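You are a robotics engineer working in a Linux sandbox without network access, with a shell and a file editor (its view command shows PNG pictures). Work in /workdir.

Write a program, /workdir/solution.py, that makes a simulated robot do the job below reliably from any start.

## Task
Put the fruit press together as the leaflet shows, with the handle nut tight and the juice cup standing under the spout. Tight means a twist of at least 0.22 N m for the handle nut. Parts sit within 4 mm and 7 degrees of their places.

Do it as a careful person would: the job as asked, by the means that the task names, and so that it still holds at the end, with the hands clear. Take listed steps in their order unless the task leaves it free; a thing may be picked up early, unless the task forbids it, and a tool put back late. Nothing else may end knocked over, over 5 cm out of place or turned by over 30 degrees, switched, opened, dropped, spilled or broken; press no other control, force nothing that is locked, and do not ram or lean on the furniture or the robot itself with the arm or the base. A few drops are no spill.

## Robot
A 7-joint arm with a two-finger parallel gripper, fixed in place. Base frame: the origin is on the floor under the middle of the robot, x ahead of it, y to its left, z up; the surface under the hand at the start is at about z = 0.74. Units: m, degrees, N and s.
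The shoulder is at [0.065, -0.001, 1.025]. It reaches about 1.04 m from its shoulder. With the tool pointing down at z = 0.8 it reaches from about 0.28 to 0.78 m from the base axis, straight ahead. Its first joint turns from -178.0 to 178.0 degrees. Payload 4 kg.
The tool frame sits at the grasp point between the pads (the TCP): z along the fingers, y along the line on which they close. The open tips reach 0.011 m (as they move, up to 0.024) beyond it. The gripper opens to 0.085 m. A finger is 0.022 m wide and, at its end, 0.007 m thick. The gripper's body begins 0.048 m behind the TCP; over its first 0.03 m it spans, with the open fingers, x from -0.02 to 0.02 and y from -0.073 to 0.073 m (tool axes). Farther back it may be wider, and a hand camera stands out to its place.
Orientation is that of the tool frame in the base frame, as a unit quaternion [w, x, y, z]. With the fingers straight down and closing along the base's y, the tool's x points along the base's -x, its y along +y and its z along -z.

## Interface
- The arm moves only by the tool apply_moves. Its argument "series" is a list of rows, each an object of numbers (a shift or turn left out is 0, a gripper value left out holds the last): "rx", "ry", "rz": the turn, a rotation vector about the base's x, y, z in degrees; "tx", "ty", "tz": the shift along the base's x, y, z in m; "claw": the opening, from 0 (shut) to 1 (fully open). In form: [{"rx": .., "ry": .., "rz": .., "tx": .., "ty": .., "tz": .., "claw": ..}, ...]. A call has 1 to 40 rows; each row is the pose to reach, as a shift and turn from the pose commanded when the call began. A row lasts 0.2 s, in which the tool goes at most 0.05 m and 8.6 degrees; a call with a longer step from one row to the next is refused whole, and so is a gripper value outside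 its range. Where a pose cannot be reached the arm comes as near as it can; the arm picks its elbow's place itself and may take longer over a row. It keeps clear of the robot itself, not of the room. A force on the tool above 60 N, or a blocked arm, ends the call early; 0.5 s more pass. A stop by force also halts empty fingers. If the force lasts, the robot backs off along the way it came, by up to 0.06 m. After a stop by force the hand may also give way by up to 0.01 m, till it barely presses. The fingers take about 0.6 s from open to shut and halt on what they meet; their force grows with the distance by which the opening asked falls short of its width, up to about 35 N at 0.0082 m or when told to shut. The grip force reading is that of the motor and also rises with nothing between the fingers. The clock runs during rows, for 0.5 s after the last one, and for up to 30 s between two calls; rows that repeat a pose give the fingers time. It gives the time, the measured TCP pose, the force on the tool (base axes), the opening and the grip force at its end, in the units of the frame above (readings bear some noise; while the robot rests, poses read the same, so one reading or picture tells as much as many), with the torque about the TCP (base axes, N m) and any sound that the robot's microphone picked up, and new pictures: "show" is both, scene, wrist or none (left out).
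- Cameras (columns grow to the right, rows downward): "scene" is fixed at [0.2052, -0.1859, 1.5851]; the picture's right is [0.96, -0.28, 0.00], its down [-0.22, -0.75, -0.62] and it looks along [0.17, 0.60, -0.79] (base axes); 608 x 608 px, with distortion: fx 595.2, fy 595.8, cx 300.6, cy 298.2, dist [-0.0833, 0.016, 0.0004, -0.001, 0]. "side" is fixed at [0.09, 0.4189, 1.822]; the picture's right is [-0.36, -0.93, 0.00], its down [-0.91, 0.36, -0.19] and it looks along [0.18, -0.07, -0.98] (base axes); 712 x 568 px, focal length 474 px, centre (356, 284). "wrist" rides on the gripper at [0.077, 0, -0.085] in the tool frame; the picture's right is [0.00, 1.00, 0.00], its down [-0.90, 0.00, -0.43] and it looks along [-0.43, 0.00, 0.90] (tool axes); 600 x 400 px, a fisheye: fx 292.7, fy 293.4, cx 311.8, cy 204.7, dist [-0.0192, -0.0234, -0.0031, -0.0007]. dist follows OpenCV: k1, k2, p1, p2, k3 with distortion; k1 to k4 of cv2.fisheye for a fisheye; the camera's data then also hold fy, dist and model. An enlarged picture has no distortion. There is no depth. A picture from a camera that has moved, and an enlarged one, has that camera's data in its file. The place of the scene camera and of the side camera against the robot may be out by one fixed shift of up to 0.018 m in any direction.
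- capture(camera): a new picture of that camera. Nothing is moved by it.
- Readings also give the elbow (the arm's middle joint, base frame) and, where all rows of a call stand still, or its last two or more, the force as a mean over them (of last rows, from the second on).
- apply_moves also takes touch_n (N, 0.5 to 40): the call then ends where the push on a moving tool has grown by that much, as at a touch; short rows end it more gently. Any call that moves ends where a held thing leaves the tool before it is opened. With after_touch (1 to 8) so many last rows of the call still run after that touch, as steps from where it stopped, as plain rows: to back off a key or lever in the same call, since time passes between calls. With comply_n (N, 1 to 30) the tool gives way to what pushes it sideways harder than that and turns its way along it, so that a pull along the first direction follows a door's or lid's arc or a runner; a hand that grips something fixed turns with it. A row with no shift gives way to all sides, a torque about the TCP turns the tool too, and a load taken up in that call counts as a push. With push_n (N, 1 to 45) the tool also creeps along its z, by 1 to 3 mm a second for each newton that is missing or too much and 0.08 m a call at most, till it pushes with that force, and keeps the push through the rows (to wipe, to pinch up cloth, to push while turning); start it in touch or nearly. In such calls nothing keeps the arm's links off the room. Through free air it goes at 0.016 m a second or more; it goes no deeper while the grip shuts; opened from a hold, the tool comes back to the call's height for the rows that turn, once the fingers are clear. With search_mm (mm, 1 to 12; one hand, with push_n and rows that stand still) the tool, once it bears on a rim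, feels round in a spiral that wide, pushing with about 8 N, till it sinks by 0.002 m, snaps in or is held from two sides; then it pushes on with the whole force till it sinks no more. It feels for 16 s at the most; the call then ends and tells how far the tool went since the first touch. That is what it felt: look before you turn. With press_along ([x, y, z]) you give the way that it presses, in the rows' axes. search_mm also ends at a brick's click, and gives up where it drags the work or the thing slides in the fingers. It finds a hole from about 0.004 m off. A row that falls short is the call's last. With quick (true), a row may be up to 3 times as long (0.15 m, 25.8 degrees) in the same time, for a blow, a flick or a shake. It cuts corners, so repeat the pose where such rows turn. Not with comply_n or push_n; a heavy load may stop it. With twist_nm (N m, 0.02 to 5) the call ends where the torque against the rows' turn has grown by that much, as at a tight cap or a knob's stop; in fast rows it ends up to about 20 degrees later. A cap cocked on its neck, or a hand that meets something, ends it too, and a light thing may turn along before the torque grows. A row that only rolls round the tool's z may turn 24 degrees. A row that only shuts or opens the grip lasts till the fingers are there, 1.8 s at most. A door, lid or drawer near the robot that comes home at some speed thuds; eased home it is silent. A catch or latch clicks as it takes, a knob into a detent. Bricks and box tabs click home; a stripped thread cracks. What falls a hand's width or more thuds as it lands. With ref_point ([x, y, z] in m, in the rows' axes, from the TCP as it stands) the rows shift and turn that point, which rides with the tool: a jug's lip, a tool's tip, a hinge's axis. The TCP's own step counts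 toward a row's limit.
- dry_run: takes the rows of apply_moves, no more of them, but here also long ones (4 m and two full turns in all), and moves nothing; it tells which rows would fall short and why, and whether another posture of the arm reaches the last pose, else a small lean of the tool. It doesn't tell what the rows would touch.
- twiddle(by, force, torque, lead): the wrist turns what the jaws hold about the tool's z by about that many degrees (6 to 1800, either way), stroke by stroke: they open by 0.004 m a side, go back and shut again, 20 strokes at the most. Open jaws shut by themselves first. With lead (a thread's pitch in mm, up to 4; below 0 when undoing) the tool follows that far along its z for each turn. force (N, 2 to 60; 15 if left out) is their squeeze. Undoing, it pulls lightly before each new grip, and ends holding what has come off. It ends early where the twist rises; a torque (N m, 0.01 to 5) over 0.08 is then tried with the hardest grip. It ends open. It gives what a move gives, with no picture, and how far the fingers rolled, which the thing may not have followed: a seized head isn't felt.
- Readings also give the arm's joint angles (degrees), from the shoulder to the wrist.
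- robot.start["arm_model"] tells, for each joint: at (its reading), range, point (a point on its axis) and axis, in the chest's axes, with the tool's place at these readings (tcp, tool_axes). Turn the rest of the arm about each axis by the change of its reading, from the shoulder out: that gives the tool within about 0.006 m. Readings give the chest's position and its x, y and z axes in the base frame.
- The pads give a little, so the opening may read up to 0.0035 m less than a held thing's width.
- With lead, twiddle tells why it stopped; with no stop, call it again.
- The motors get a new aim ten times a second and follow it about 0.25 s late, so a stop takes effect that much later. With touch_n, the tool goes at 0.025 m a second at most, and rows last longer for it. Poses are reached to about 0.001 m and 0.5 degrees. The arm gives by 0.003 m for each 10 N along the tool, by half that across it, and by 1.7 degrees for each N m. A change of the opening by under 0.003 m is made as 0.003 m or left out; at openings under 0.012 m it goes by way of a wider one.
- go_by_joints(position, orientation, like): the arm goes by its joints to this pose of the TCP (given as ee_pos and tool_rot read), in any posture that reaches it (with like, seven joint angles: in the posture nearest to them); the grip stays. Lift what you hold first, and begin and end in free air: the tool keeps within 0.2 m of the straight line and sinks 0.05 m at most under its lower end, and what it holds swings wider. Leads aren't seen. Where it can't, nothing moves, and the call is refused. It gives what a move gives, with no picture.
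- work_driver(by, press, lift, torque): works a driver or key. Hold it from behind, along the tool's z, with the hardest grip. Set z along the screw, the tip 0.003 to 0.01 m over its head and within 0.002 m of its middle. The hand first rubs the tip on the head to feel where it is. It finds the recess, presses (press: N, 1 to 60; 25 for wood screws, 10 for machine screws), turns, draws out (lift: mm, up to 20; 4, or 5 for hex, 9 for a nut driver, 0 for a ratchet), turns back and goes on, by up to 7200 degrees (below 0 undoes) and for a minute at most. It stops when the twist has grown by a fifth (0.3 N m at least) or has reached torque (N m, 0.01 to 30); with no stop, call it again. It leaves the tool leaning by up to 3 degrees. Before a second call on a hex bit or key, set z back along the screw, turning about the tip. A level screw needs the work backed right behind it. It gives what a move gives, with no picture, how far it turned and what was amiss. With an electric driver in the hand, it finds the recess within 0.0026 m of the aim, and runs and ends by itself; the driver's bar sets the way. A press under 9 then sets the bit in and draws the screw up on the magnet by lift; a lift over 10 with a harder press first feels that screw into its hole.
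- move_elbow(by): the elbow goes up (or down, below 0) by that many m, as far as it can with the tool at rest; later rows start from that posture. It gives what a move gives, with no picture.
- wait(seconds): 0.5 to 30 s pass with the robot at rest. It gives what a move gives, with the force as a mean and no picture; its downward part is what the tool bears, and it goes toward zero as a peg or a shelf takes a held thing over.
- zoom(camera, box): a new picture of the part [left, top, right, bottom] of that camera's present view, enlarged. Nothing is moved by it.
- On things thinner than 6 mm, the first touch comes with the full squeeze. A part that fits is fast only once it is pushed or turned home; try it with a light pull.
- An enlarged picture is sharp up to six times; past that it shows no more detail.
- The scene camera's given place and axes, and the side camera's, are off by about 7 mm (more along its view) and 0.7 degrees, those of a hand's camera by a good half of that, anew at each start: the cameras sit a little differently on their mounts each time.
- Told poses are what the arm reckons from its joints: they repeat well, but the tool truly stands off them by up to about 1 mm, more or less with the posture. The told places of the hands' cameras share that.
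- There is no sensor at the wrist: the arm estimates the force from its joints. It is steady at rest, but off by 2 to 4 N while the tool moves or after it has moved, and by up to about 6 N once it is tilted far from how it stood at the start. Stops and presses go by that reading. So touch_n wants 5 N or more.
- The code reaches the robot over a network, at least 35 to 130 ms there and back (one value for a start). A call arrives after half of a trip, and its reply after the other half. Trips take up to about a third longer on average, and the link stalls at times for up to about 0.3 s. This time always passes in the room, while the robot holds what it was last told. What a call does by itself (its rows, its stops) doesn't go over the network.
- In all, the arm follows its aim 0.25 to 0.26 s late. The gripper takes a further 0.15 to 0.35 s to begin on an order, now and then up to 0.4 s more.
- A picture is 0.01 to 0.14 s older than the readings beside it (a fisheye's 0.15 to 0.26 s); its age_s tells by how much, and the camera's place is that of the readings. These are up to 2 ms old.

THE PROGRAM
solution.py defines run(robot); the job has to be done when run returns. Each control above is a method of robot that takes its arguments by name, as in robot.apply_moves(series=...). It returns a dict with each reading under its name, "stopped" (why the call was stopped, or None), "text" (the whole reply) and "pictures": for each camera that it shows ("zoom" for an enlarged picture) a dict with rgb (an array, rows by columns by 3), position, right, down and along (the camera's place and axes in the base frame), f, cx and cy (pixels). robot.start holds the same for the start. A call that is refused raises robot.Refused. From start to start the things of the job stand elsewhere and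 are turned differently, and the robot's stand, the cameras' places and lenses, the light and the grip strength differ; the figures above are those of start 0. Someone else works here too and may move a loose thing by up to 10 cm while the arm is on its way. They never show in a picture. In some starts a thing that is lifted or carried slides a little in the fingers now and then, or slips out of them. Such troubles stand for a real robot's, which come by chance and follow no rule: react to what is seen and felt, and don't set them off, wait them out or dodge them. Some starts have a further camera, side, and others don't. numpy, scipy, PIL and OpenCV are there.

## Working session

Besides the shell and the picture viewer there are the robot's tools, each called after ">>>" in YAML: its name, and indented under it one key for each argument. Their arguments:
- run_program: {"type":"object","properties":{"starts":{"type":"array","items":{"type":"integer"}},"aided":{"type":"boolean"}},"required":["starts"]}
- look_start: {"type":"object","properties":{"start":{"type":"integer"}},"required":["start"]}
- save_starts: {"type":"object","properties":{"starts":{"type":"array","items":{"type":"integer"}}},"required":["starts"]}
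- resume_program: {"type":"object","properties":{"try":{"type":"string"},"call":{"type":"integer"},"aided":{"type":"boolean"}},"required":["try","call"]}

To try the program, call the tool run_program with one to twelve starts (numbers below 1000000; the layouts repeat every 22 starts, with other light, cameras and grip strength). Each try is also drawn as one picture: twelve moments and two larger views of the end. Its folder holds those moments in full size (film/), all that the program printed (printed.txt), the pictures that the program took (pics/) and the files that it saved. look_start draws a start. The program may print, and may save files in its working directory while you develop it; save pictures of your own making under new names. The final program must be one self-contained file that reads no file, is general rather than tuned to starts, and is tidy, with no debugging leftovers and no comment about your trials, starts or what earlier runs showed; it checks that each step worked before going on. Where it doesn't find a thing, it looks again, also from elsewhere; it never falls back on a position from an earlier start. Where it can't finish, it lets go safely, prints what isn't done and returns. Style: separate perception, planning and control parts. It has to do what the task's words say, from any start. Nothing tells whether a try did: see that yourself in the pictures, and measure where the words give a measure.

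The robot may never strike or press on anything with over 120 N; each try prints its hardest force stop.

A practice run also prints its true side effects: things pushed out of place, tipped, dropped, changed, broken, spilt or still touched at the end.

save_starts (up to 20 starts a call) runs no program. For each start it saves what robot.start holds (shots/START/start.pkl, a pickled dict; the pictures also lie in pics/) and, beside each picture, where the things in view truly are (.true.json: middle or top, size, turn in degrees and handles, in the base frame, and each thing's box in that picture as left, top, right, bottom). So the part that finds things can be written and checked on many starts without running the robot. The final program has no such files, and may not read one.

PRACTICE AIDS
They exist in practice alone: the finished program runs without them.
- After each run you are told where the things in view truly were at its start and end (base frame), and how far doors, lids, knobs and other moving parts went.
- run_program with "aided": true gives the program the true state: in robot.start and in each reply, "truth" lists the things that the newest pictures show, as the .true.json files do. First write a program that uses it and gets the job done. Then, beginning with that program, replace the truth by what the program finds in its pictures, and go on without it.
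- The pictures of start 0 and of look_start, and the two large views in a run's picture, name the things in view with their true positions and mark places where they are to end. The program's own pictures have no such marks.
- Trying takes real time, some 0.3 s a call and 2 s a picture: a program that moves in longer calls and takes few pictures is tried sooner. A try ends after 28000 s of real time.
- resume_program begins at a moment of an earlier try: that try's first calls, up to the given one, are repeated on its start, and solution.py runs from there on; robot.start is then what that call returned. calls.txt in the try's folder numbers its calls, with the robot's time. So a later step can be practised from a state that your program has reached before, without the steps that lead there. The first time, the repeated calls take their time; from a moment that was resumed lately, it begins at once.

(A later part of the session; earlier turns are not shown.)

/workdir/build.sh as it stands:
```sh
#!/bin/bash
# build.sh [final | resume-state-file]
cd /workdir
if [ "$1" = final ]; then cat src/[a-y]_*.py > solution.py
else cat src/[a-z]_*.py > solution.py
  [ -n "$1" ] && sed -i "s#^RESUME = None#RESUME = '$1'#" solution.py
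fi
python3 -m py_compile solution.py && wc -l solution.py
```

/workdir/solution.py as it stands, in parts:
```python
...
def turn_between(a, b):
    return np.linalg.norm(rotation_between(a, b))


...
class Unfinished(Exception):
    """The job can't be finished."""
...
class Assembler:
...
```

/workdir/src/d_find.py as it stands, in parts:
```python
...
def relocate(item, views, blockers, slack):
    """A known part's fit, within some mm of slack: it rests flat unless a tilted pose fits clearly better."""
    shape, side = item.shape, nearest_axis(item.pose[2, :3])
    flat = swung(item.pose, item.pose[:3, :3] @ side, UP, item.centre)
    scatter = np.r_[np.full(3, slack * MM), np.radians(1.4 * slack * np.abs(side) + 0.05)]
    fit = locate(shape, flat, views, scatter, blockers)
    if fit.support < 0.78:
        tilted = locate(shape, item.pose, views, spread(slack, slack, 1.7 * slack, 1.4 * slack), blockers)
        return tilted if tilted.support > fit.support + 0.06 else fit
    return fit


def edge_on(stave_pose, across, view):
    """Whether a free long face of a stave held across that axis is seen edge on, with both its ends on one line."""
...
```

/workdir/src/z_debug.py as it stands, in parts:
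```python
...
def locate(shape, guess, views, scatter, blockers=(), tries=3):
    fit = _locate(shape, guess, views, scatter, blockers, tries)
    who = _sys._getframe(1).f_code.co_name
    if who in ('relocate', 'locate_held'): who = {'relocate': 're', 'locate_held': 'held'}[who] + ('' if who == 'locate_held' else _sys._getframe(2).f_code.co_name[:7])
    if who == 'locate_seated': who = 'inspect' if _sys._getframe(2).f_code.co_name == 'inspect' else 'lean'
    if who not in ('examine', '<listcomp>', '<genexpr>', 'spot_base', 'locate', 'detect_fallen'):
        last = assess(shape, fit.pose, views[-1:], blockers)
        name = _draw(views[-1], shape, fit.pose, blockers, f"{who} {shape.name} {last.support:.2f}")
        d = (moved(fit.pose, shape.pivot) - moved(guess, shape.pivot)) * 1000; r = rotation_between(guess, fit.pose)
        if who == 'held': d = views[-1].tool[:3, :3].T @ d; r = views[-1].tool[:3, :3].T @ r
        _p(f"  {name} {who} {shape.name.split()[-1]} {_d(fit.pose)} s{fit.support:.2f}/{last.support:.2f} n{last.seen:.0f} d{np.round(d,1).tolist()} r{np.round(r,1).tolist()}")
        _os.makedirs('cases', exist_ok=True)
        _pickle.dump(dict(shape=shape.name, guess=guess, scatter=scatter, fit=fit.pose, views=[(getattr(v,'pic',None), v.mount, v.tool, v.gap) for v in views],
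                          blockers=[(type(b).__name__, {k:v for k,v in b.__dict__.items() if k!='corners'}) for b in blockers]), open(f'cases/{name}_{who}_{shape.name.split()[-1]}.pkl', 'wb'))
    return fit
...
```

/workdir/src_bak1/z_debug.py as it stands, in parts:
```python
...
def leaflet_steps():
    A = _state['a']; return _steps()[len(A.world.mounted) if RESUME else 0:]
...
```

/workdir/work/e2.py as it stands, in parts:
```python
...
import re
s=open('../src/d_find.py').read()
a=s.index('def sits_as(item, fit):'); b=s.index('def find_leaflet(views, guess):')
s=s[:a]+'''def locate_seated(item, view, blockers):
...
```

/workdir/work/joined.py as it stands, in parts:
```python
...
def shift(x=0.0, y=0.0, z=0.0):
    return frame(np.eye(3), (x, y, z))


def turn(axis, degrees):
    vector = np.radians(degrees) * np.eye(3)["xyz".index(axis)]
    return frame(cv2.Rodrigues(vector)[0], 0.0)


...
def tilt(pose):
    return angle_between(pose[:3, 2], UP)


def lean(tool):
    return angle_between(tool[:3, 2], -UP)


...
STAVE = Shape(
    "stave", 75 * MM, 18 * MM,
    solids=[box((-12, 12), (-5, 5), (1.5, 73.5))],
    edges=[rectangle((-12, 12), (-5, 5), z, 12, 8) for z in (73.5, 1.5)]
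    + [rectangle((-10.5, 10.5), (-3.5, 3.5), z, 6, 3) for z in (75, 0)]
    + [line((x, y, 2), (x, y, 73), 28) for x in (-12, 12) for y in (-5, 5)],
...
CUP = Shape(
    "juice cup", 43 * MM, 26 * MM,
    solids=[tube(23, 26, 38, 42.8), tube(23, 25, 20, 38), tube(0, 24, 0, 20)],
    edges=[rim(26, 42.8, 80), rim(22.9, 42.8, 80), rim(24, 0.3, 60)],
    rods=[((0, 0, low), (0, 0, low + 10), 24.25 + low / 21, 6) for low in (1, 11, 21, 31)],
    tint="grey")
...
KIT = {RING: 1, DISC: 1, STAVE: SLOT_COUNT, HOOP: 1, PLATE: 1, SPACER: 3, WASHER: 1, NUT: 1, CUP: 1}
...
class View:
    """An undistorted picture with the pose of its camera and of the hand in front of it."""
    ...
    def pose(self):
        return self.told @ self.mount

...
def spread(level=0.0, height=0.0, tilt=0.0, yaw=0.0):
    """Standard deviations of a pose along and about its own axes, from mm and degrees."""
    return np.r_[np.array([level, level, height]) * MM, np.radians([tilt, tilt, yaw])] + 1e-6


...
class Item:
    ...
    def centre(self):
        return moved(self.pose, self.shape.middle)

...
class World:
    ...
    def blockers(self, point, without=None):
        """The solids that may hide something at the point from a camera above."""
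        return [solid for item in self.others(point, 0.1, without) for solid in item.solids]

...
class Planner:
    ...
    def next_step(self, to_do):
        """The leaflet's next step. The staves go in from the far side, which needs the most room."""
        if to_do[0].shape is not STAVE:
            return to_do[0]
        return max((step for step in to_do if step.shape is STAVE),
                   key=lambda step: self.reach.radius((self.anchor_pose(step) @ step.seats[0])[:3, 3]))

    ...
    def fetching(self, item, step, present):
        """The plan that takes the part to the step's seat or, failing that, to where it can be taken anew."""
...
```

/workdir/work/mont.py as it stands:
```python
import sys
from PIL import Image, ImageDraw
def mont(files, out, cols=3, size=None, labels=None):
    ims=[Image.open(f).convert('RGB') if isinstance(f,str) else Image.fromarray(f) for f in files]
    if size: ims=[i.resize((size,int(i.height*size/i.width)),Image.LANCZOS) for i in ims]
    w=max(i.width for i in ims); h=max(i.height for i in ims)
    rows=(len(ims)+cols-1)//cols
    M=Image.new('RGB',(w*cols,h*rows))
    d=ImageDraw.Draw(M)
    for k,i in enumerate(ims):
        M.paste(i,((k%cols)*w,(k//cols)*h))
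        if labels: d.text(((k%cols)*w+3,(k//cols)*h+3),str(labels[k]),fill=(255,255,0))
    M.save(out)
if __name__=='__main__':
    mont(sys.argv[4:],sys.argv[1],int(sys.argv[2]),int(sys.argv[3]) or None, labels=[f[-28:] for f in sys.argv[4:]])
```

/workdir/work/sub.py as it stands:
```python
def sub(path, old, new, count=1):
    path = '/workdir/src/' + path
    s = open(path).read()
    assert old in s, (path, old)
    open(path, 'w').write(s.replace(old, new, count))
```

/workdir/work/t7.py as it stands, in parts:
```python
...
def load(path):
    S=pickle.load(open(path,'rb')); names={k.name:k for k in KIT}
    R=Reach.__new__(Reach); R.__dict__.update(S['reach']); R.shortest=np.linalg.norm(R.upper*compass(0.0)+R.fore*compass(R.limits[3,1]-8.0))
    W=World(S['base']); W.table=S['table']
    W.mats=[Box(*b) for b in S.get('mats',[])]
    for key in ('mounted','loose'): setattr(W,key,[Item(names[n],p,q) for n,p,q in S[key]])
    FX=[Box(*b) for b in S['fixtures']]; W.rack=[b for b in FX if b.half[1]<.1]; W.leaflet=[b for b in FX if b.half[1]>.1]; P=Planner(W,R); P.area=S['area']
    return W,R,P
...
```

```bash
cd /workdir; cat src/d_g_fallen.py; python3 work/mont.py work/m.png 4 420 $(ls runs/039_start150/fits/*.jpg | head -8)
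```

```text
# ======================================================================================
# Perception: parts that have fallen, in whatever pose
# ======================================================================================

def spaced(rows, count):
    return rows[np.linspace(0, len(rows) - 1, count).astype(int)]


class Aspects:
    """What shows of a part from each of many directions: points on its edges and on its faces."""

    def __init__(self, shape, count=300):
        heights, angles = np.linspace(-0.997, 0.997, count), 137.508 * np.arange(count)
        self.ways = np.array([np.sqrt(1 - z * z) * compass(angle) + z * UP for z, angle in zip(heights, angles)])
        edges, faces = [], []
        for way in self.ways:
            eye = shape.middle + 0.4 * way
            outline = shape.outline(eye)
            hidden = np.any([solid.cuts(outline[:, :3], eye, -0.4 * MM) for solid in shape.solids], axis=0)
            edges.append(spaced(outline[~hidden], 56))
            near_first = shape.cloud[np.argsort(-shape.cloud @ way)]
            cells = np.round(moved(inverse(tilt_to(-way)), near_first)[:, :2] / (4.5 * MM))
            faces.append(spaced(near_first[np.unique(cells, axis=0, return_index=True)[1]], 40))
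        self.edges, self.faces = np.array(edges), shape.middle + 0.92 * (np.array(faces) - shape.middle)
        corners = shape.hull[ConvexHull(shape.hull).simplices]
        self.facets = np.cross(corners[:, 1] - corners[:, 0], corners[:, 2] - corners[:, 0]) / 2


aspects_of = lru_cache(maxsize=None)(Aspects)


def likeness(tint, lab):
    """How plainly each pixel has the tint, in light or in shade: from -1 to 1, and 0 if that tells nothing."""
    light, a, b = cv2.split(lab)
    margins = {"warm": [b - 1, 0.8 * b + 4 - a, a + 0.2 * light + 2], "grey": [4 - b, 8 - a, a + 0.1 * light]}
    return (np.min(margins.get(tint, [0 * light]), axis=0) / 4).clip(-1, 1)


class Backdrop:
    """A view together with what is known to be in it, so that anything else of a tint stands out."""

    def __init__(self, view, world, tint):
        self.view, self.pixel = view, view.pixel_size(view.on_level(view.size / 2, world.table))
        self.depth = np.full(view.lab.shape[:2], 9.0, np.float32)
        unlike = np.zeros(view.lab.shape[:2], np.uint8)     # where nothing of that tint is to be expected
        for mat in world.mats:
            self.fill(unlike, mat, 1)
        clouds = [(moved(item.pose, item.shape.cloud), item.shape.tint != tint) for item in world.mounted + world.loose]
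        clouds += [(solid.surface(4 * MM), True) for solid in world.rack]
        clouds += [(moved(world.base.pose, BASE.cloud[BASE.cloud[:, 2] > BOARD_TOP + MM]), True)]   # not its board
        points = np.vstack([np.c_[cloud, np.full(len(cloud), differs)] for cloud, differs in clouds])
        points = points[view.contains(view.project(points[:, :3]), -9)]
        dots = np.c_[view.project(points[:, :3]), np.linalg.norm(points[:, :3] - view.eye, axis=1), points[:, 3]]
        for x, y, depth, differs in dots[np.argsort(-dots[:, 2])].tolist():
            for image, value in ((self.depth, depth), (unlike, differs)):
                cv2.circle(image, (round(x), round(y)), round(2.9 * MM * view.focal / depth), value, -1)
        for solid in [*view.hand, *world.leaflet]:
            self.fill(self.depth, solid, 0.0)
        unlike = cv2.erode(unlike, np.ones((2 * round(3.5 * MM / self.pixel) + 1,) * 2, np.uint8))
        stray = np.minimum(likeness(tint, view.lab), unlike)
        self.stray = lru_cache(maxsize=None)(lambda blur: cv2.GaussianBlur(stray, (0, 0), blur / 2))

    def fill(self, image, solid, value):
        pixels = self.view.project(solid.corners).clip(-9999, 9999).astype(np.int32)
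        cv2.fillConvexPoly(image, cv2.convexHull(pixels), value)

    def in_sight(self, points):
        """The points' pixels, and which of them nothing known hides."""
        pixels = self.view.project(points).clip(-9, 9999)
        known = self.view.sample(self.depth, pixels, cv2.INTER_NEAREST)
        return pixels, np.linalg.norm(points - self.view.eye, axis=-1) < known + 4 * MM

    def evidence(self, shape, poses, blur):
        """For each pose, about how many square mm speak for it: its tint where none is known, and edges."""
        aspects, turns, origins = aspects_of(shape), poses[:, :3, :3].transpose(0, 2, 1), poses[:, None, :3, 3]
        ways = unit(((self.view.eye - origins) @ poses[:, :3, :3])[:, 0] - shape.middle)
        index, area = (ways @ aspects.ways.T).argmax(1), np.abs(ways @ aspects.facets.T).sum(1) / 2 / MM ** 2
        blur = 1.5 * 2 ** int(np.clip(round(np.log2(blur / self.pixel / 1.5)), 0, 3))
        edges = np.concatenate([aspects.edges[index, :, :3] @ turns + origins, aspects.edges[index, :, 3:] @ turns], 2)
        pixels, shown = self.in_sight(edges[..., :3])
        x, y = np.moveaxis(self.view.edge_normals(edges)[1], -1, 0)
        cos, sin = np.moveaxis(self.view.sample(self.view.edge_field(blur), pixels), -1, 0)
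        outline = (shown * ((cos * (x * x - y * y) + sin * 2 * x * y).clip(max=1.0) - 0.3)).mean(1)
        pixels, shown = self.in_sight(aspects.faces[index] @ turns + origins)
        return 25 * np.sqrt(area) * outline + area * (shown * self.view.sample(self.stray(blur), pixels)).mean(1)

    def guesses(self, shape, table, random, count=5000):
        """Random poses that lie across stray patches of the tint; half of them stand upright."""
        rows, columns = np.nonzero(self.stray(6.0) > 0.5)
        if not len(rows):
            return np.zeros((0, 4, 4))
        picks, heights = random.integers(len(rows), size=count), table + 0.008 + 0.15 * random.random(count) ** 2
        quaternions = random.normal(size=(count, 4))
        quaternions[::2, :2] = 0.0
        middles = [self.view.on_level(np.r_[columns[k], rows[k]], z) for k, z in zip(picks, heights)]
        return many_poses(Rotation.from_quat(quaternions).as_matrix(), np.array(middles), shape.middle)


def many_poses(rotations, places, point):
    """The poses with these rotations that bring the point to these places."""
    poses = np.tile(np.eye(4), (len(rotations), 1, 1))
    poses[:, :3, :3], poses[:, :3, 3] = rotations, places - rotations @ point
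    return poses


def outline_guesses(view, shape, world):
    """Poses in which the part's outline fits the view, when it stands, lies or leans on the table or the press."""
    if shape is STAVE:
        slopes = [(turn("y", 90.0) @ turn("z", roll), np.arange(0.0, 180.0, 7.5)) for roll in (0.0, 90.0)]
    else:
        slopes = [(turn("y", slope), np.arange(0.0, 360.0, 30.0)) for slope in (20.0, 45.0, 90.0)]
    turns = [standing(shape)] + [[turn("z", yaw) @ slope for yaw in yaws] for slope, yaws in slopes]
    table, press = TopView.whole(view, world.table + 0.02), TopView(view, world.base.centre, BASE.radius)
    floors = [(table, 4 * MM), (table, 20 * MM)]
    if view.contains(view.project(world.base.centre), -100):
        floors += [(press, level) for level in (76 * MM, 92 * MM, 120 * MM, 150 * MM)]
    return [item.pose for (top, level), alike in product(floors, turns)
            for _, item in sightings(top, shape, alike, world.table + level, 5 + KIT[shape])]


def evolve(shape, poses, backdrops, world, random):
    """Improve the poses by ever smaller random changes. Returns the best distinct ones, the very best first."""
    def judged(trials, blur):
        depth = world.table - (trials[:, 2, :3] @ spaced(shape.hull, 40).T).min(1) - trials[:, 2, 3]
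        scores = np.mean([backdrop.evidence(shape, trials, blur) for backdrop in backdrops], axis=0)
        return scores - 1e5 * depth.clip(min=0.0) - 1e4 * (trials[:, 2, 2] < -0.35)      # sunk or upside down

    def distinct(trials, scores, count):
        marks = (trials[:, :3, :3] @ np.array([shape.middle, UP * 0.02]).T).transpose(0, 2, 1)
        marks = np.c_[marks[:, 0] + trials[:, :3, 3], (marks[:, 1, :, None] * marks[:, 1, None]).reshape(-1, 9) / 0.02]
        spots = backdrops[-1].view.project(marks[:, :3]) * backdrops[-1].pixel
        order, chosen, crowd = np.argsort(-scores), [], np.zeros(len(trials))
        while len(order) and len(chosen) < count:
            chosen.append(order[0])
            crowd += np.linalg.norm(spots - spots[order[0]], axis=1) < 55 * MM
            differing = np.linalg.norm(marks[order] - marks[order[0]], axis=1) > 9 * MM
            order = order[differing & (crowd[order] < count / 5)]
        return trials[chosen], scores[chosen]

    scores = judged(poses, 3 * MM)
    for count, stride in ((90, 5.0), (70, 4.0), (50, 3.0), (36, 2.0), (24, 1.4), (20, 1.0), (15, 0.7), (15, 0.5)):
        poses, scores = distinct(poses, scores, count)
        for _ in range(3):
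            trials = np.repeat(poses, 2400 // len(poses), axis=0)
            changes = random.normal(size=(len(trials), 6)) * spread(1, 1, 3, 3)
            changes *= stride * random.random((len(trials), 1))
            changes[::2400 // len(poses)] = 0.0
            turns = Rotation.from_rotvec(changes[:, 3:]).as_matrix() @ trials[:, :3, :3]
            middles = trials[:, :3, :3] @ shape.middle + trials[:, :3, 3]
            trials = many_poses(turns, middles + changes[:, :3], shape.middle)
            table = judged(trials, 0.7 * stride * MM).reshape(len(poses), -1)
            poses, scores = trials.reshape(len(poses), -1, 4, 4)[np.arange(len(poses)), table.argmax(1)], table.max(1)
    return distinct(poses, scores, 10)


def detect_fallen(views, shape, world):
    """Where the views may show a part that has fallen, in any pose and also on the press; the likeliest first."""
    random, backdrops = np.random.default_rng(len(world.misses)), [Backdrop(view, world, shape.tint) for view in views]
    poses = [pose for pose in outline_guesses(views[-1], shape, world) if world.has_room_for(Item(shape, pose), 5 * MM)]
    poses = np.concatenate([np.reshape(poses, (-1, 4, 4)), backdrops[-1].guesses(shape, world.table, random)])
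    found = []
    for pose, score in zip(*evolve(shape, poses, backdrops, world, random)) if len(poses) else ():
        item = Item(shape, best_yaw(shape, pose, views[-1])[0] if shape is RING else pose)
        if world.has_room_for(item, 5 * MM) and not any(item.overlaps(other) for other in found):
            guesses = [item.pose, item.end_for_end] if shape is CUP and tilt(pose) > 70.0 else [item.pose]
            fit = max((locate(shape, guess, views, spread(1.5, 1.5, 3, 3), world.blockers(item.centre), tries=2)
                       for guess in guesses), key=lambda fit: fit.support)
            item = Item(shape, fit.pose, judge(shape, fit, views[-1]) + min(score / 5000, 0.2))
            printed = any(solid.cuts(item.centre[None], views[-1].eye, 0.0) for solid in world.leaflet)
            if item.quality > 0.4 and world.has_room_for(item, 4 * MM) and world.bears(item) and not printed:
                found.append(item)
    return found


def apart_in(view, items):
    """The items without those that the view shows in the same place as an earlier one."""
    kept = []
    for item in items:
        if all(angle_between(item.centre - view.eye, other.centre - view.eye) > 4.0 for other in kept):
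            kept.append(item)
    return kept
```

View /workdir/work/m.png

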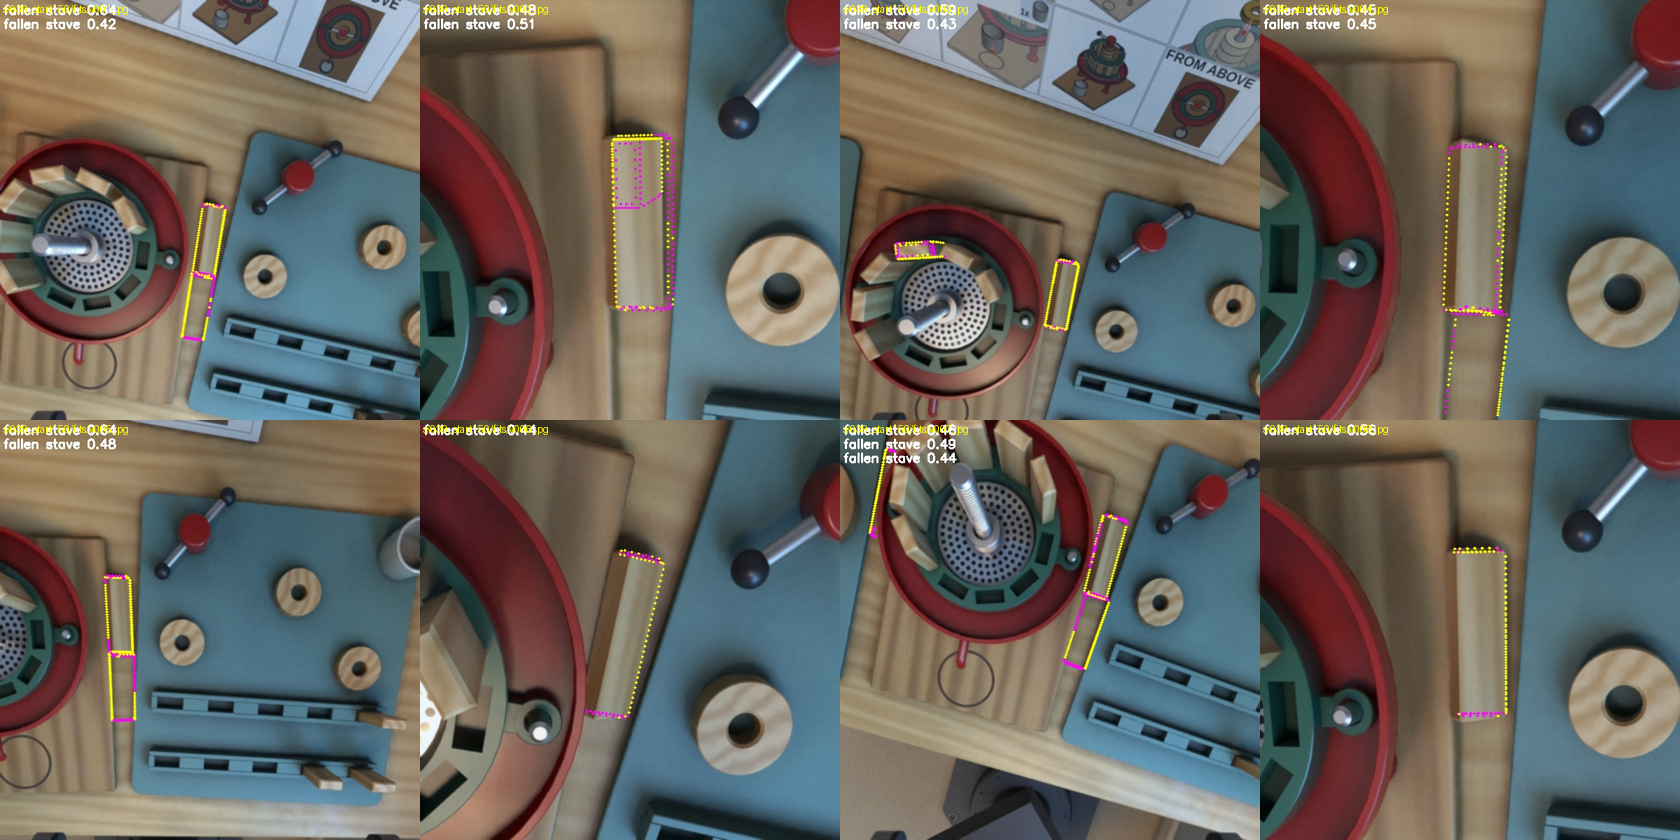

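```bash
cd /workdir/work; grep -l "fallen" t*.py | tail -3; cat > t54.py <<'EOF'
from t7 import *
import sys,glob
def mk(v):
    p,mount,tool,gap=v; p=dict(p); p['rgb']=cv2.imdecode(p['jpg'],1); return View(p,mount,tool,gap)
def loadcase(f,state):
    C=pickle.load(open(f,'rb')); names={k.name:k for k in KIT}; W,R,P=load(state)
    W.base.pose=C['base']; W.table=C['table']
    for key in ('mounted','loose'): setattr(W,key,[Item(names[n],p,q) for n,p,q in C[key]])
    return [mk(v) for v in C['views']],names[C['shape']],W,P
if __name__=='__main__':
  for k in (2,5,8,11):
    views,shape,W,P=loadcase(f'../runs/039_start150/cases/fallen{k:03d}.pkl','s150_8.pkl')
    base=shift(.358,.416,.7535)@turn('z',47.)@turn('y',90.)
    o=[]
    for roll in range(0,180,20):
        g=base@turn('z',roll)@shift(*-STAVE.middle); t=time.time()
        f=locate(STAVE,g,views,spread(2.5,2.5,3,8),W.blockers(g[:3,3]),tries=2)
        o.append(f"{roll}->{np.degrees(np.arcsin(f.pose[2,0])):.0f} s{f.support:.2f} z{Item(STAVE,f.pose).centre[2]*1000:.0f}")
    print(k,' | '.join(o),f'{time.time()-t:.1f}s')
EOF
python3 t54.py
```

```text
t31.py
t32.py
t33.py
2 0->-87 s0.50 z753 | 20->-76 s0.65 z753 | 40->-22 s0.54 z752 | 60->-5 s0.51 z755 | 80->-5 s0.45 z755 | 100->14 s0.58 z756 | 120->39 s0.69 z753 | 140->39 s0.69 z753 | 160->69 s0.64 z756 0.7s
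5 0->-85 s0.47 z754 | 20->-80 s0.63 z752 | 40->-28 s0.53 z750 | 60->-6 s0.44 z754 | 80->-6 s0.45 z755 | 100->40 s0.64 z753 | 120->40 s0.64 z753 | 140->40 s0.63 z753 | 160->68 s0.57 z756 0.6s
8 0->-81 s0.56 z754 | 20->-80 s0.42 z752 | 40->-21 s0.45 z750 | 60->-12 s0.62 z752 | 80->-12 s0.62 z752 | 100->40 s0.71 z754 | 120->39 s0.73 z753 | 140->39 s0.73 z753 | 160->39 s0.73 z753 0.6s
11 0->-85 s0.48 z753 | 20->-75 s0.61 z751 | 40->-26 s0.53 z749 | 60->-7 s0.46 z754 | 80->-3 s0.47 z753 | 100->28 s0.44 z756 | 120->39 s0.70 z753 | 140->39 s0.70 z754 | 160->69 s0.64 z755 0.7s
```

```bash
cd /workdir/work; python3 - <<'EOF'
from sub import sub
sub('d_g_fallen.py','''            guesses = [item.pose, item.end_for_end] if shape is CUP and tilt(pose) > 70.0 else [item.pose]
            fit = max((locate(shape, guess, views, spread(1.5, 1.5, 3, 3), world.blockers(item.centre), tries=2)
                       for guess in guesses), key=lambda fit: fit.support)
''','''            fit = locate_fallen(item, views, world.blockers(item.centre))
''')
sub('d_g_fallen.py','''def detect_fallen(views, shape, world):''','''def locate_fallen(item, views, blockers):
    """The fit near a rough pose. A lying cup looks much the same end for end, and a lying stave when rolled."""
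    shape, lying = item.shape, tilt(item.pose) > 70.0
    guesses = [item.pose, item.end_for_end] if shape is CUP and lying else [item.pose]
    fits = [locate(shape, guess, views, spread(1.5, 1.5, 3, 3), blockers, tries=2) for guess in guesses]
    if shape is STAVE and lying and len(views) > 1 and fits[0].support < 0.7:
        rolled = [locate(shape, item.pose @ turn("z", roll), views, spread(3, 2.5, 3, 8), blockers, tries=2)
                  for roll in range(30, 180, 30)]
        fits += [fit for fit in rolled if fit.support > 0.62]
    return max(fits, key=lambda fit: fit.support)


def detect_fallen(views, shape, world):''')
EOF
sed -i "s/'locate', 'detect_fallen'):/'locate', 'detect_fallen', 'locate_fallen'):/" ../src/z_debug.py; cat > t55.py <<'EOF'
from t54 import *
def d(i): return f"[{' '.join(f'{x*1000:.0f}' for x in i.centre)}] roll{np.degrees(np.arcsin(i.pose[2,0])):.0f} t{tilt(i.pose):.0f} q{i.quality:.2f}"
for k in (2,3,5,6,8,9,11):
    views,shape,W,P=loadcase(f'../runs/039_start150/cases/fallen{k:03d}.pkl','s150_8.pkl'); t=time.time()
    found=detect_fallen(views,shape,W); print(k,[d(i) for i in found],f'{time.time()-t:.0f}s',flush=True)
    if k==8 and found:
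        step=P.next_step([s for s in leaflet_steps() if s.shape is STAVE][7:8]); t=time.time(); W.loose.append(found[0])
        p=P.fetching(found[0],step,views[-1].tool); print(p and (p.hold.width,lean(found[0].pose@p.hold.pose),p.cost,bool(p.step.anchor)),time.time()-t)
EOF
python3 t55.py
```

```text
2 ['[358 415 754] roll40 t89 q0.66'] 19s
3 ['[358 415 752] roll39 t91 q0.60'] 20s
5 ['[358 415 753] roll40 t90 q0.58'] 21s
6 [] 23s
8 ['[358 415 753] roll39 t92 q0.66'] 20s
(0.073, np.float64(39.52114894922008), np.float64(5.072549919730195), False) 8.866337537765503
9 [] 23s
11 ['[358 415 754] roll39 t90 q0.64'] 22s
```

```bash
cd /workdir/work; python3 - <<'EOF'
from sub import sub
sub('d_g_fallen.py','len(views) > 1 and fits[0].support < 0.7:','len(views) > 1 and 0.38 < fits[0].support < 0.7:')
sub('d_find.py','''    """A known part's fit, within some mm of slack: it rests flat unless a tilted pose fits clearly better."""''','''    """A known part's fit, within some mm of slack. It rests flat unless it was seen propped up, or clearly is."""''')
sub('d_find.py','''        return tilted if tilted.support > fit.support + 0.06 else fit
    return fit


def edge_on''','''        return tilted if tilted.support > fit.support + 0.06 * (turn_between(flat, item.pose) < 20.0) else fit
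    return fit


def edge_on''')
EOF
sed -i 's/for k in (2,3,5,6,8,9,11):/for k in (2,5,6,8):/; s/if k==8 and found/if 0/' t55.py; python3 t55.py; cd ..; awk 'length>120' src/[a-h]*.py; ./build.sh /workdir/work/s150_8.pkl; cat >> solution.py <<'EOF'
_c2 = Assembler.carry_out
def _c3(self, step):
    if len(self.world.mounted) >= 9: raise Unfinished('stop here')
    return _c2(self, step)
Assembler.carry_out = _c3
ATTEMPTS = 5
EOF
```

```text
2 ['[358 415 754] roll40 t89 q0.66'] 15s
5 ['[358 415 753] roll40 t90 q0.58'] 14s
6 [] 20s
8 ['[358 415 753] roll39 t92 q0.66'] 17s
2484 solution.py
```

>>> resume_program:
  try: "031_start150"
  call: 193

```text
start 150: the program ran to its end; ended at 602 s after 50 calls; force stops 0; side effects: none; picture: runs/040_start150/film.png
truly, at the start (base frame, m): press base middle [0.239, 0.45, 0.839], turned -43.0 degrees; socket ring middle [0.078, 0.789, 0.756], turned -122.0 degrees; top hoop middle [-0.064, 0.651, 0.756], turned 135.0 degrees; stave middle [0.289, 0.27, 0.785], turned -47.0 degrees; stave middle [0.326, 0.23, 0.785], turned -47.0 degrees; stave middle [0.364, 0.189, 0.785], turned -47.0 degrees; stave middle [0.401, 0.149, 0.785], turned -47.0 degrees; stave middle [0.438, 0.109, 0.785], turned -47.0 degrees; stave middle [0.336, 0.314, 0.785], turned -47.0 degrees; stave middle [0.374, 0.274, 0.785], turned -47.0 degrees; stave middle [0.411, 0.233, 0.785], turned -47.0 degrees; stave middle [0.449, 0.193, 0.785], turned -47.0 degrees; stave middle [0.486, 0.153, 0.785], turned -47.0 degrees; drain disc middle [0.035, 0.523, 0.76], turned 135.0 degrees; pressing plate middle [0.127, 0.601, 0.762], turned 135.0 degrees; spacer block middle [0.389, 0.351, 0.756], turned -138.0 degrees
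truly, at the end (base frame, m): press base middle [0.239, 0.45, 0.839], turned -43.0 degrees; socket ring middle [0.261, 0.474, 0.82], turned 137.0 degrees; top hoop middle [-0.064, 0.651, 0.756], turned 135.0 degrees; stave middle [0.251, 0.525, 0.853], turned -168.0 degrees; stave middle [0.223, 0.509, 0.853], turned -132.0 degrees; stave middle [0.21, 0.481, 0.853], turned -96.0 degrees; stave middle [0.401, 0.149, 0.785], turned -47.0 degrees; stave middle [0.438, 0.109, 0.785], turned -47.0 degrees; stave middle [0.283, 0.521, 0.852], turned -25.0 degrees; stave middle [0.307, 0.499, 0.852], turned 119.0 degrees; stave middle [0.313, 0.468, 0.853], turned 83.0 degrees; stave middle [0.299, 0.439, 0.853], turned 47.0 degrees; stave middle [0.486, 0.153, 0.785], turned -47.0 degrees; drain disc middle [0.261, 0.474, 0.824], turned 132.0 degrees; pressing plate middle [0.127, 0.601, 0.762], turned 135.0 degrees; spacer block middle [0.389, 0.351, 0.756], turned -138.0 degrees
Stopped: stop here.
Not done: stave, stave, stave, top hoop, pressing plate, spacer block, spacer block, spacer block, washer, handle nut, juice cup
```

```bash
cd /workdir; cut -c1-200 runs/040_start150/log.txt | grep -v "pre \|post " | head -60
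```

```text
[454|c194] STEP 8 stave
[454|c194]   > search
[456|c196]   v001 fallen #1 x1 stave 6s ['[332.0 387.3 755.6] y137.1 t84.4 q0.60']
[464|c198]   v002 fallen #2 x2 stave 14s ['[332.9 387.5 753.8] y137.7 t89.3 q0.68']
[464|c198]   confirm True [332.0 387.3 755.6] y137.1 t84.4 -> [332.9 387.5 753.8] y137.7 t89.3 q0.68
[492|c200]   v003 rerefit stave [384.2 441.5 755.0] y-42.8 t90.0 s0.51/0.51 n166 d[0.3, -1.0, 0.7] r[-0.0, -0.0, -0.1]
[492|c200]   v003 rerefit stave [386.7 439.8 757.9] y-42.8 t93.9 s0.84/0.84 n151 d[-0.1, 0.4, -0.9] r[3.3, -1.2, -3.2]
[496|c202]   v004 rerefit stave [382.7 444.0 753.1] y-42.9 t90.0 s0.26/0.26 n110 d[-1.6, 1.9, -2.2] r[-0.0, 0.0, 1.9]
[496|c202]   v004 rerefit stave [385.1 442.5 753.2] y-42.6 t89.9 s0.67/0.67 n112 d[1.7, -0.7, 0.5] r[-3.1, 2.5, 3.6]
[496|c202]   plan L90+ w73 dep9 d0 c4.7 PARK tw 0.0 q [40, 53, 19, 95, -63, 66, -27]
[503|c204]   gripped gap 75.3 force 41.4 F[-1.5, -3.4, 6.3]
[503|c204]   > set_aside
[512|c207]   v005 held stave [-14.7 511.1 984.3] y84.1 t90.4 s0.94/0.94 n125 d[0.8, 0.2, -0.2] r[0.2, 0.5, 0.0]
[515|c209]   ! apply_moves {'touch_n': 8.0} contact_force: [0.6, -0.5, 0.6] | finger_gap: 0.0753 | joint angles: [95.3, 48.8, 2.5, 87.7, -2.5, 44.3, -7.8] | stopped in row 25: the force on the tool ch
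[532|c213]   v006 rerefit stave [-14.0 528.1 759.2] y84.1 t90.0 s0.82/0.82 n155 d[-0.1, -1.5, 4.1] r[-0.0, 0.0, 0.1]
[536|c215]   v007 rerefit stave [-13.3 528.9 757.9] y84.0 t90.0 s0.77/0.77 n108 d[0.7, 0.8, -1.3] r[-0.0, 0.0, -0.0]
[536|c215]   v007 rerefit stave [-13.1 528.9 759.4] y84.1 t92.9 s0.79/0.79 n137 d[0.8, 0.7, -3.4] r[-1.9, 3.1, -0.0]
[536|c215]   plan L52- w24 dep9 d0 c7.4 PARK tw 0.0 q [54, 56, -29, 88, -18, 50, 114]
[543|c217]   gripped gap 24.0 force 42.1 F[1.3, -1.5, -0.5]
[543|c217]   > set_aside
[550|c220]   v008 held stave [96.8 622.1 966.2] y123.1 t0.5 s0.88/0.88 n89 d[-0.9, 0.2, 2.5] r[2.7, 0.2, 1.9]
[570|c226]   v009 rerefit stave [178.5 680.7 750.4] y129.2 t0.0 s0.84/0.84 n100 d[0.7, -0.1, 1.7] r[-0.0, 0.0, 3.5]
[573|c228]   v010 rerefit stave [179.0 681.4 750.7] y129.2 t0.1 s0.92/0.92 n86 d[0.7, 0.7, 0.3] r[-0.0, 0.1, 0.0]
[573|c228]   plan L27+ w10 dep19 d0 c1.2 tw 0.0 q [53, 55, -33, 68, 6, 47, 56]
[578|c230]   gripped gap 10.0 force 41.6 F[-2.0, -1.3, -0.3]
[585|c233]   v011 held stave [232.5 366.7 967.7] y47.1 t0.4 s0.74/0.74 n44 d[0.1, 0.4, 0.5] r[0.3, -0.1, -0.1]
[585|c234]   v012 refit_press ring [259.6 472.1 813.6] y-42.6 t0.1 s0.76/0.76 n185 d[-0.2, -0.5, 0.3] r[-0.1, -0.0, 0.3]
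[589|c236]   v013 held stave [297.1 435.9 839.2] y47.1 t0.4 s0.82/0.82 n45 d[0.0, 0.4, -0.1] r[0.3, 0.0, -0.1]
[589|c237]   v014 refit_press ring [260.4 472.6 814.6] y-42.7 t0.1 s0.72/0.72 n50 d[0.8, 0.7, 1.3] r[0.0, -0.1, -0.0]
[589|c237]     seen e[-2.2, 0.1, 21.5] r[0.2, 0.5, -0.3]
[589|c237]   place L27+ w10 dep19 d0 c1.2 q [60, 20, -9, 116, 35, 22, -51]
[594|c238]   lowered True h -0.6 F[-0.2, 0.5, 2.8]
[600|c242]   v015 inspect stave [296.4 436.4 817.6] y47.2 t1.2 s0.91/0.91 n68 d[-0.7, -0.4, 0.0] r[-0.4, 1.2, -0.2]
[602|c243] END 9
```

```bash
cd /workdir; ./build.sh final; rm -rf src_bak8; cp -r src src_bak8; diff work/solution_031.py solution.py; python3 -m pyflakes solution.py 2>&1 | head -5
```

```text
2341 solution.py
321a322
> SLOT_PLAY = 5.5             # degrees by which a stave can lean inward or outward in its slot
797a799,803
>     def stances(self):
>         """The poses that it may have in its seat. A stave may also lean against either wall of its slot."""
>         angles = (-SLOT_PLAY, SLOT_PLAY) if self.shape is STAVE else ()
>         return [self.pose] + [self.pose @ turn("x", angle) for angle in angles]
> 
872c878
<     """A known part's fit, within some mm of slack: it rests flat unless a tilted pose fits clearly better."""
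---
>     """A known part's fit, within some mm of slack. It rests flat unless it was seen propped up, or clearly is."""
879c885
<         return tilted if tilted.support > fit.support + 0.06 else fit
---
>         return tilted if tilted.support > fit.support + 0.06 * (turn_between(flat, item.pose) < 20.0) else fit
905a912,921
> def locate_seated(item, view, blockers):
>     """The fit of a part that is in its seat, in whichever way it stands there."""
>     fits = []
>     for pose in item.stances():
>         fits.append(locate(item.shape, pose, [view], spread(1, 1, 1.5, 1.5), blockers))
>         if fits[-1].support > 0.75:
>             break
>     return max(fits, key=lambda fit: fit.support)
> 
> 
907,909c923,936
<     """Whether the fit shows the part upright in the place where it belongs."""
<     offset = (moved(fit.pose, item.shape.middle) - item.centre) * [1.0, 1.0, 0.7]     # height is the least certain
<     return fit.support > 0.5 and np.linalg.norm(offset) < 3.5 * MM and tilt(fit.pose) < 6.5
---
>     """Whether the fit shows the part in the place where it belongs."""
>     def agrees(pose):
>         offset = moved(fit.pose - pose, item.shape.middle) * [1.0, 1.0, 0.7]    # height is the least certain
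>         return np.linalg.norm(offset) < 3.5 * MM and angle_between(fit.pose[:3, 2], pose[:3, 2]) < 6.5
> 
>     return fit.support > 0.5 and any(map(agrees, item.stances()))
> 
> 
> def leaning(staves, view, world):
>     """Those of the staves in the press whose tops a view from above shows out of line with the rest."""
>     fits = [locate_seated(item, view, world.blockers(item.centre, item)) for item in staves]
>     offsets = np.array([moved(fit.pose - item.pose, STAVE.pivot)[:2] for item, fit in zip(staves, fits)])
>     offsets = np.linalg.norm(offsets - np.median(offsets, axis=0), axis=1)
>     return [item for item, fit, offset in zip(staves, fits, offsets) if fit.support > 0.55 and offset > 3.5 * MM]
1178a1206,1217
> def locate_fallen(item, views, blockers):
>     """The fit near a rough pose. A lying cup looks much the same end for end, and a lying stave when rolled."""
>     shape, lying = item.shape, tilt(item.pose) > 70.0
>     guesses = [item.pose, item.end_for_end] if shape is CUP and lying else [item.pose]
>     fits = [locate(shape, guess, views, spread(1.5, 1.5, 3, 3), blockers, tries=2) for guess in guesses]
>     if shape is STAVE and lying and len(views) > 1 and 0.38 < fits[0].support < 0.7:
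>         rolled = [locate(shape, item.pose @ turn("z", roll), views, spread(3, 2.5, 3, 8), blockers, tries=2)
>                   for roll in range(30, 180, 30)]
>         fits += [fit for fit in rolled if fit.support > 0.62]
>     return max(fits, key=lambda fit: fit.support)
> 
> 
1188,1190c1227
<             guesses = [item.pose, item.end_for_end] if shape is CUP and tilt(pose) > 70.0 else [item.pose]
<             fit = max((locate(shape, guess, views, spread(1.5, 1.5, 3, 3), world.blockers(item.centre), tries=2)
<                        for guess in guesses), key=lambda fit: fit.support)
---
>             fit = locate_fallen(item, views, world.blockers(item.centre))
1326a1364
> GATHER_ROOM = 22 * MM                           # and by so much round a stave that leans
1605a1644,1654
>     def gathering(self, stave):
>         """The best hold on an upright stave in the press with the jaws wide enough to take it in from a lean."""
>         cloud, options = self.world.cloud(stave.centre, without=stave), []
>         for hold in (replace(hold, room=GATHER_ROOM) for hold in holds_for(STAVE)):
>             tool = stave.pose @ hold.pose
>             if hold.width < 15 * MM and lean(tool) < 37.0:
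>                 tightness = max(crowding(tool, gap, cloud, self.world.table) for gap in (hold.width, hold.opening))
>                 options.append((hold.cost + self.awkwardness(tool) + 3.0 * tightness, hold))
>         cost, hold = min(options, key=lambda option: option[0])
>         return hold if cost < np.inf else None
> 
1986c2035
<         return locate(item.shape, item.pose, [view], spread(1, 1, 1.5, 1.5), self.world.blockers(item.centre, item))
---
>         return locate_seated(item, view, self.world.blockers(item.centre, item))
2010c2059
<         """Bring the open hand to just above a part, looking at it twice on the way. Returns the final plan."""
---
>         """Bring the open hand to just above a part, looking at it on the way. Returns the final plan."""
2014,2028c2063,2079
<         if not self.refit(item, views, 3.0):
<             raise Setback(f"the {name} isn't where it was seen")
<         plan = replan()
<         if plan is None:
<             raise Setback(f"the {name} can't be taken as planned")
<         grip = item.pose @ plan.hold.pose
<         if turn_between(arm.tool, grip) > 10.0 or abs(arm.gap - plan.hold.opening) > 5 * MM:
<             self.travel(planner.standoff(grip), plan.hold.opening)
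<         hover = backed_off(grip, plan.hold.depth + 12 * MM)
<         if planner.outside(item.centre) < 0.0:
<             self.move(straight(arm.tool, hover, 25 * MM), rest=True)
<         elif self.feel((hover, 5 * MM), force=PUSH):    # what stands round the mats is less well known
<             raise Setback(f"the hand met something on the way down to the {name}")
<         views.append(arm.look(item.hull))
<         if not self.refit(item, views, 1.5):
---
>         found = self.refit(item, views, 3.0)
>         while found and len(views) < 4:
>             plan = replan()
>             if plan is None:
>                 raise Setback(f"the {name} can't be taken as planned")
>             grip = item.pose @ plan.hold.pose
>             if turn_between(arm.tool, grip) > 10.0 or abs(arm.gap - plan.hold.opening) > 5 * MM:
>                 self.travel(planner.standoff(grip), plan.hold.opening)
>             hover = backed_off(grip, plan.hold.depth + 12 * MM)
>             if planner.outside(item.centre) < 0.0:
>                 self.move(straight(arm.tool, hover, 25 * MM), rest=True)
>             elif self.feel((hover, 5 * MM), force=PUSH):    # what stands round the mats is less well known
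>                 raise Setback(f"the hand met something on the way down to the {name}")
>             views.append(arm.look(item.hull))
>             found = self.refit(item, views, 1.5)
>             if found and turn_between(grip, item.pose @ plan.hold.pose) < 6.0:      # the room was checked for this turn
>                 return plan
2030,2031c2081
<             raise Setback(f"the {name} isn't where it was seen")
<         return plan
---
>         raise Setback(f"the {name} isn't where it was seen")
2035c2085
<         arm, grip = self.arm, item.pose @ hold.pose
---
>         arm, start, grip = self.arm, self.arm.tool, item.pose @ hold.pose
2040c2090
<                 self.move(straight(arm.tool, backed_off(grip, hold.depth + 12 * MM), 6 * MM))
---
>                 self.move(straight(arm.tool, start, 6 * MM))
2177a2228,2250
>     # ---- straightening the staves
> 
>     def pinch_upright(self, stave):
>         """Close the jaws where a leaning stave should stand. Lifted, it would bind in its slot."""
>         hold = self.planner.gathering(stave)
>         if hold:
>             self.travel(self.planner.standoff(stave.pose @ hold.pose), hold.opening)
>             self.grip(stave, hold)
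>             self.arm.set_gap(hold.width + RELEASE_ROOM)
> 
>     def straighten_staves(self):
>         """Stand up any staves that have been knocked into a lean, where they would stop the hoop or the plate."""
>         staves = [item for item in self.world.mounted if item.shape is STAVE]
>         for _ in range(3):
>             self.find_moved_press()
>             askew = leaning(staves, self.arm.look(np.vstack([item.hull for item in staves])), self.world)
>             if not askew:
>                 return
>             for stave in askew:
>                 print("A stave leans in its slot and is stood up.")
>                 with suppress(Setback):
>                     self.pinch_upright(stave)
> 
2225a2299,2300
>                 if step.shape is HOOP and self.astray is None:
>                     self.straighten_staves()
python3.13: No module named pyflakes
```

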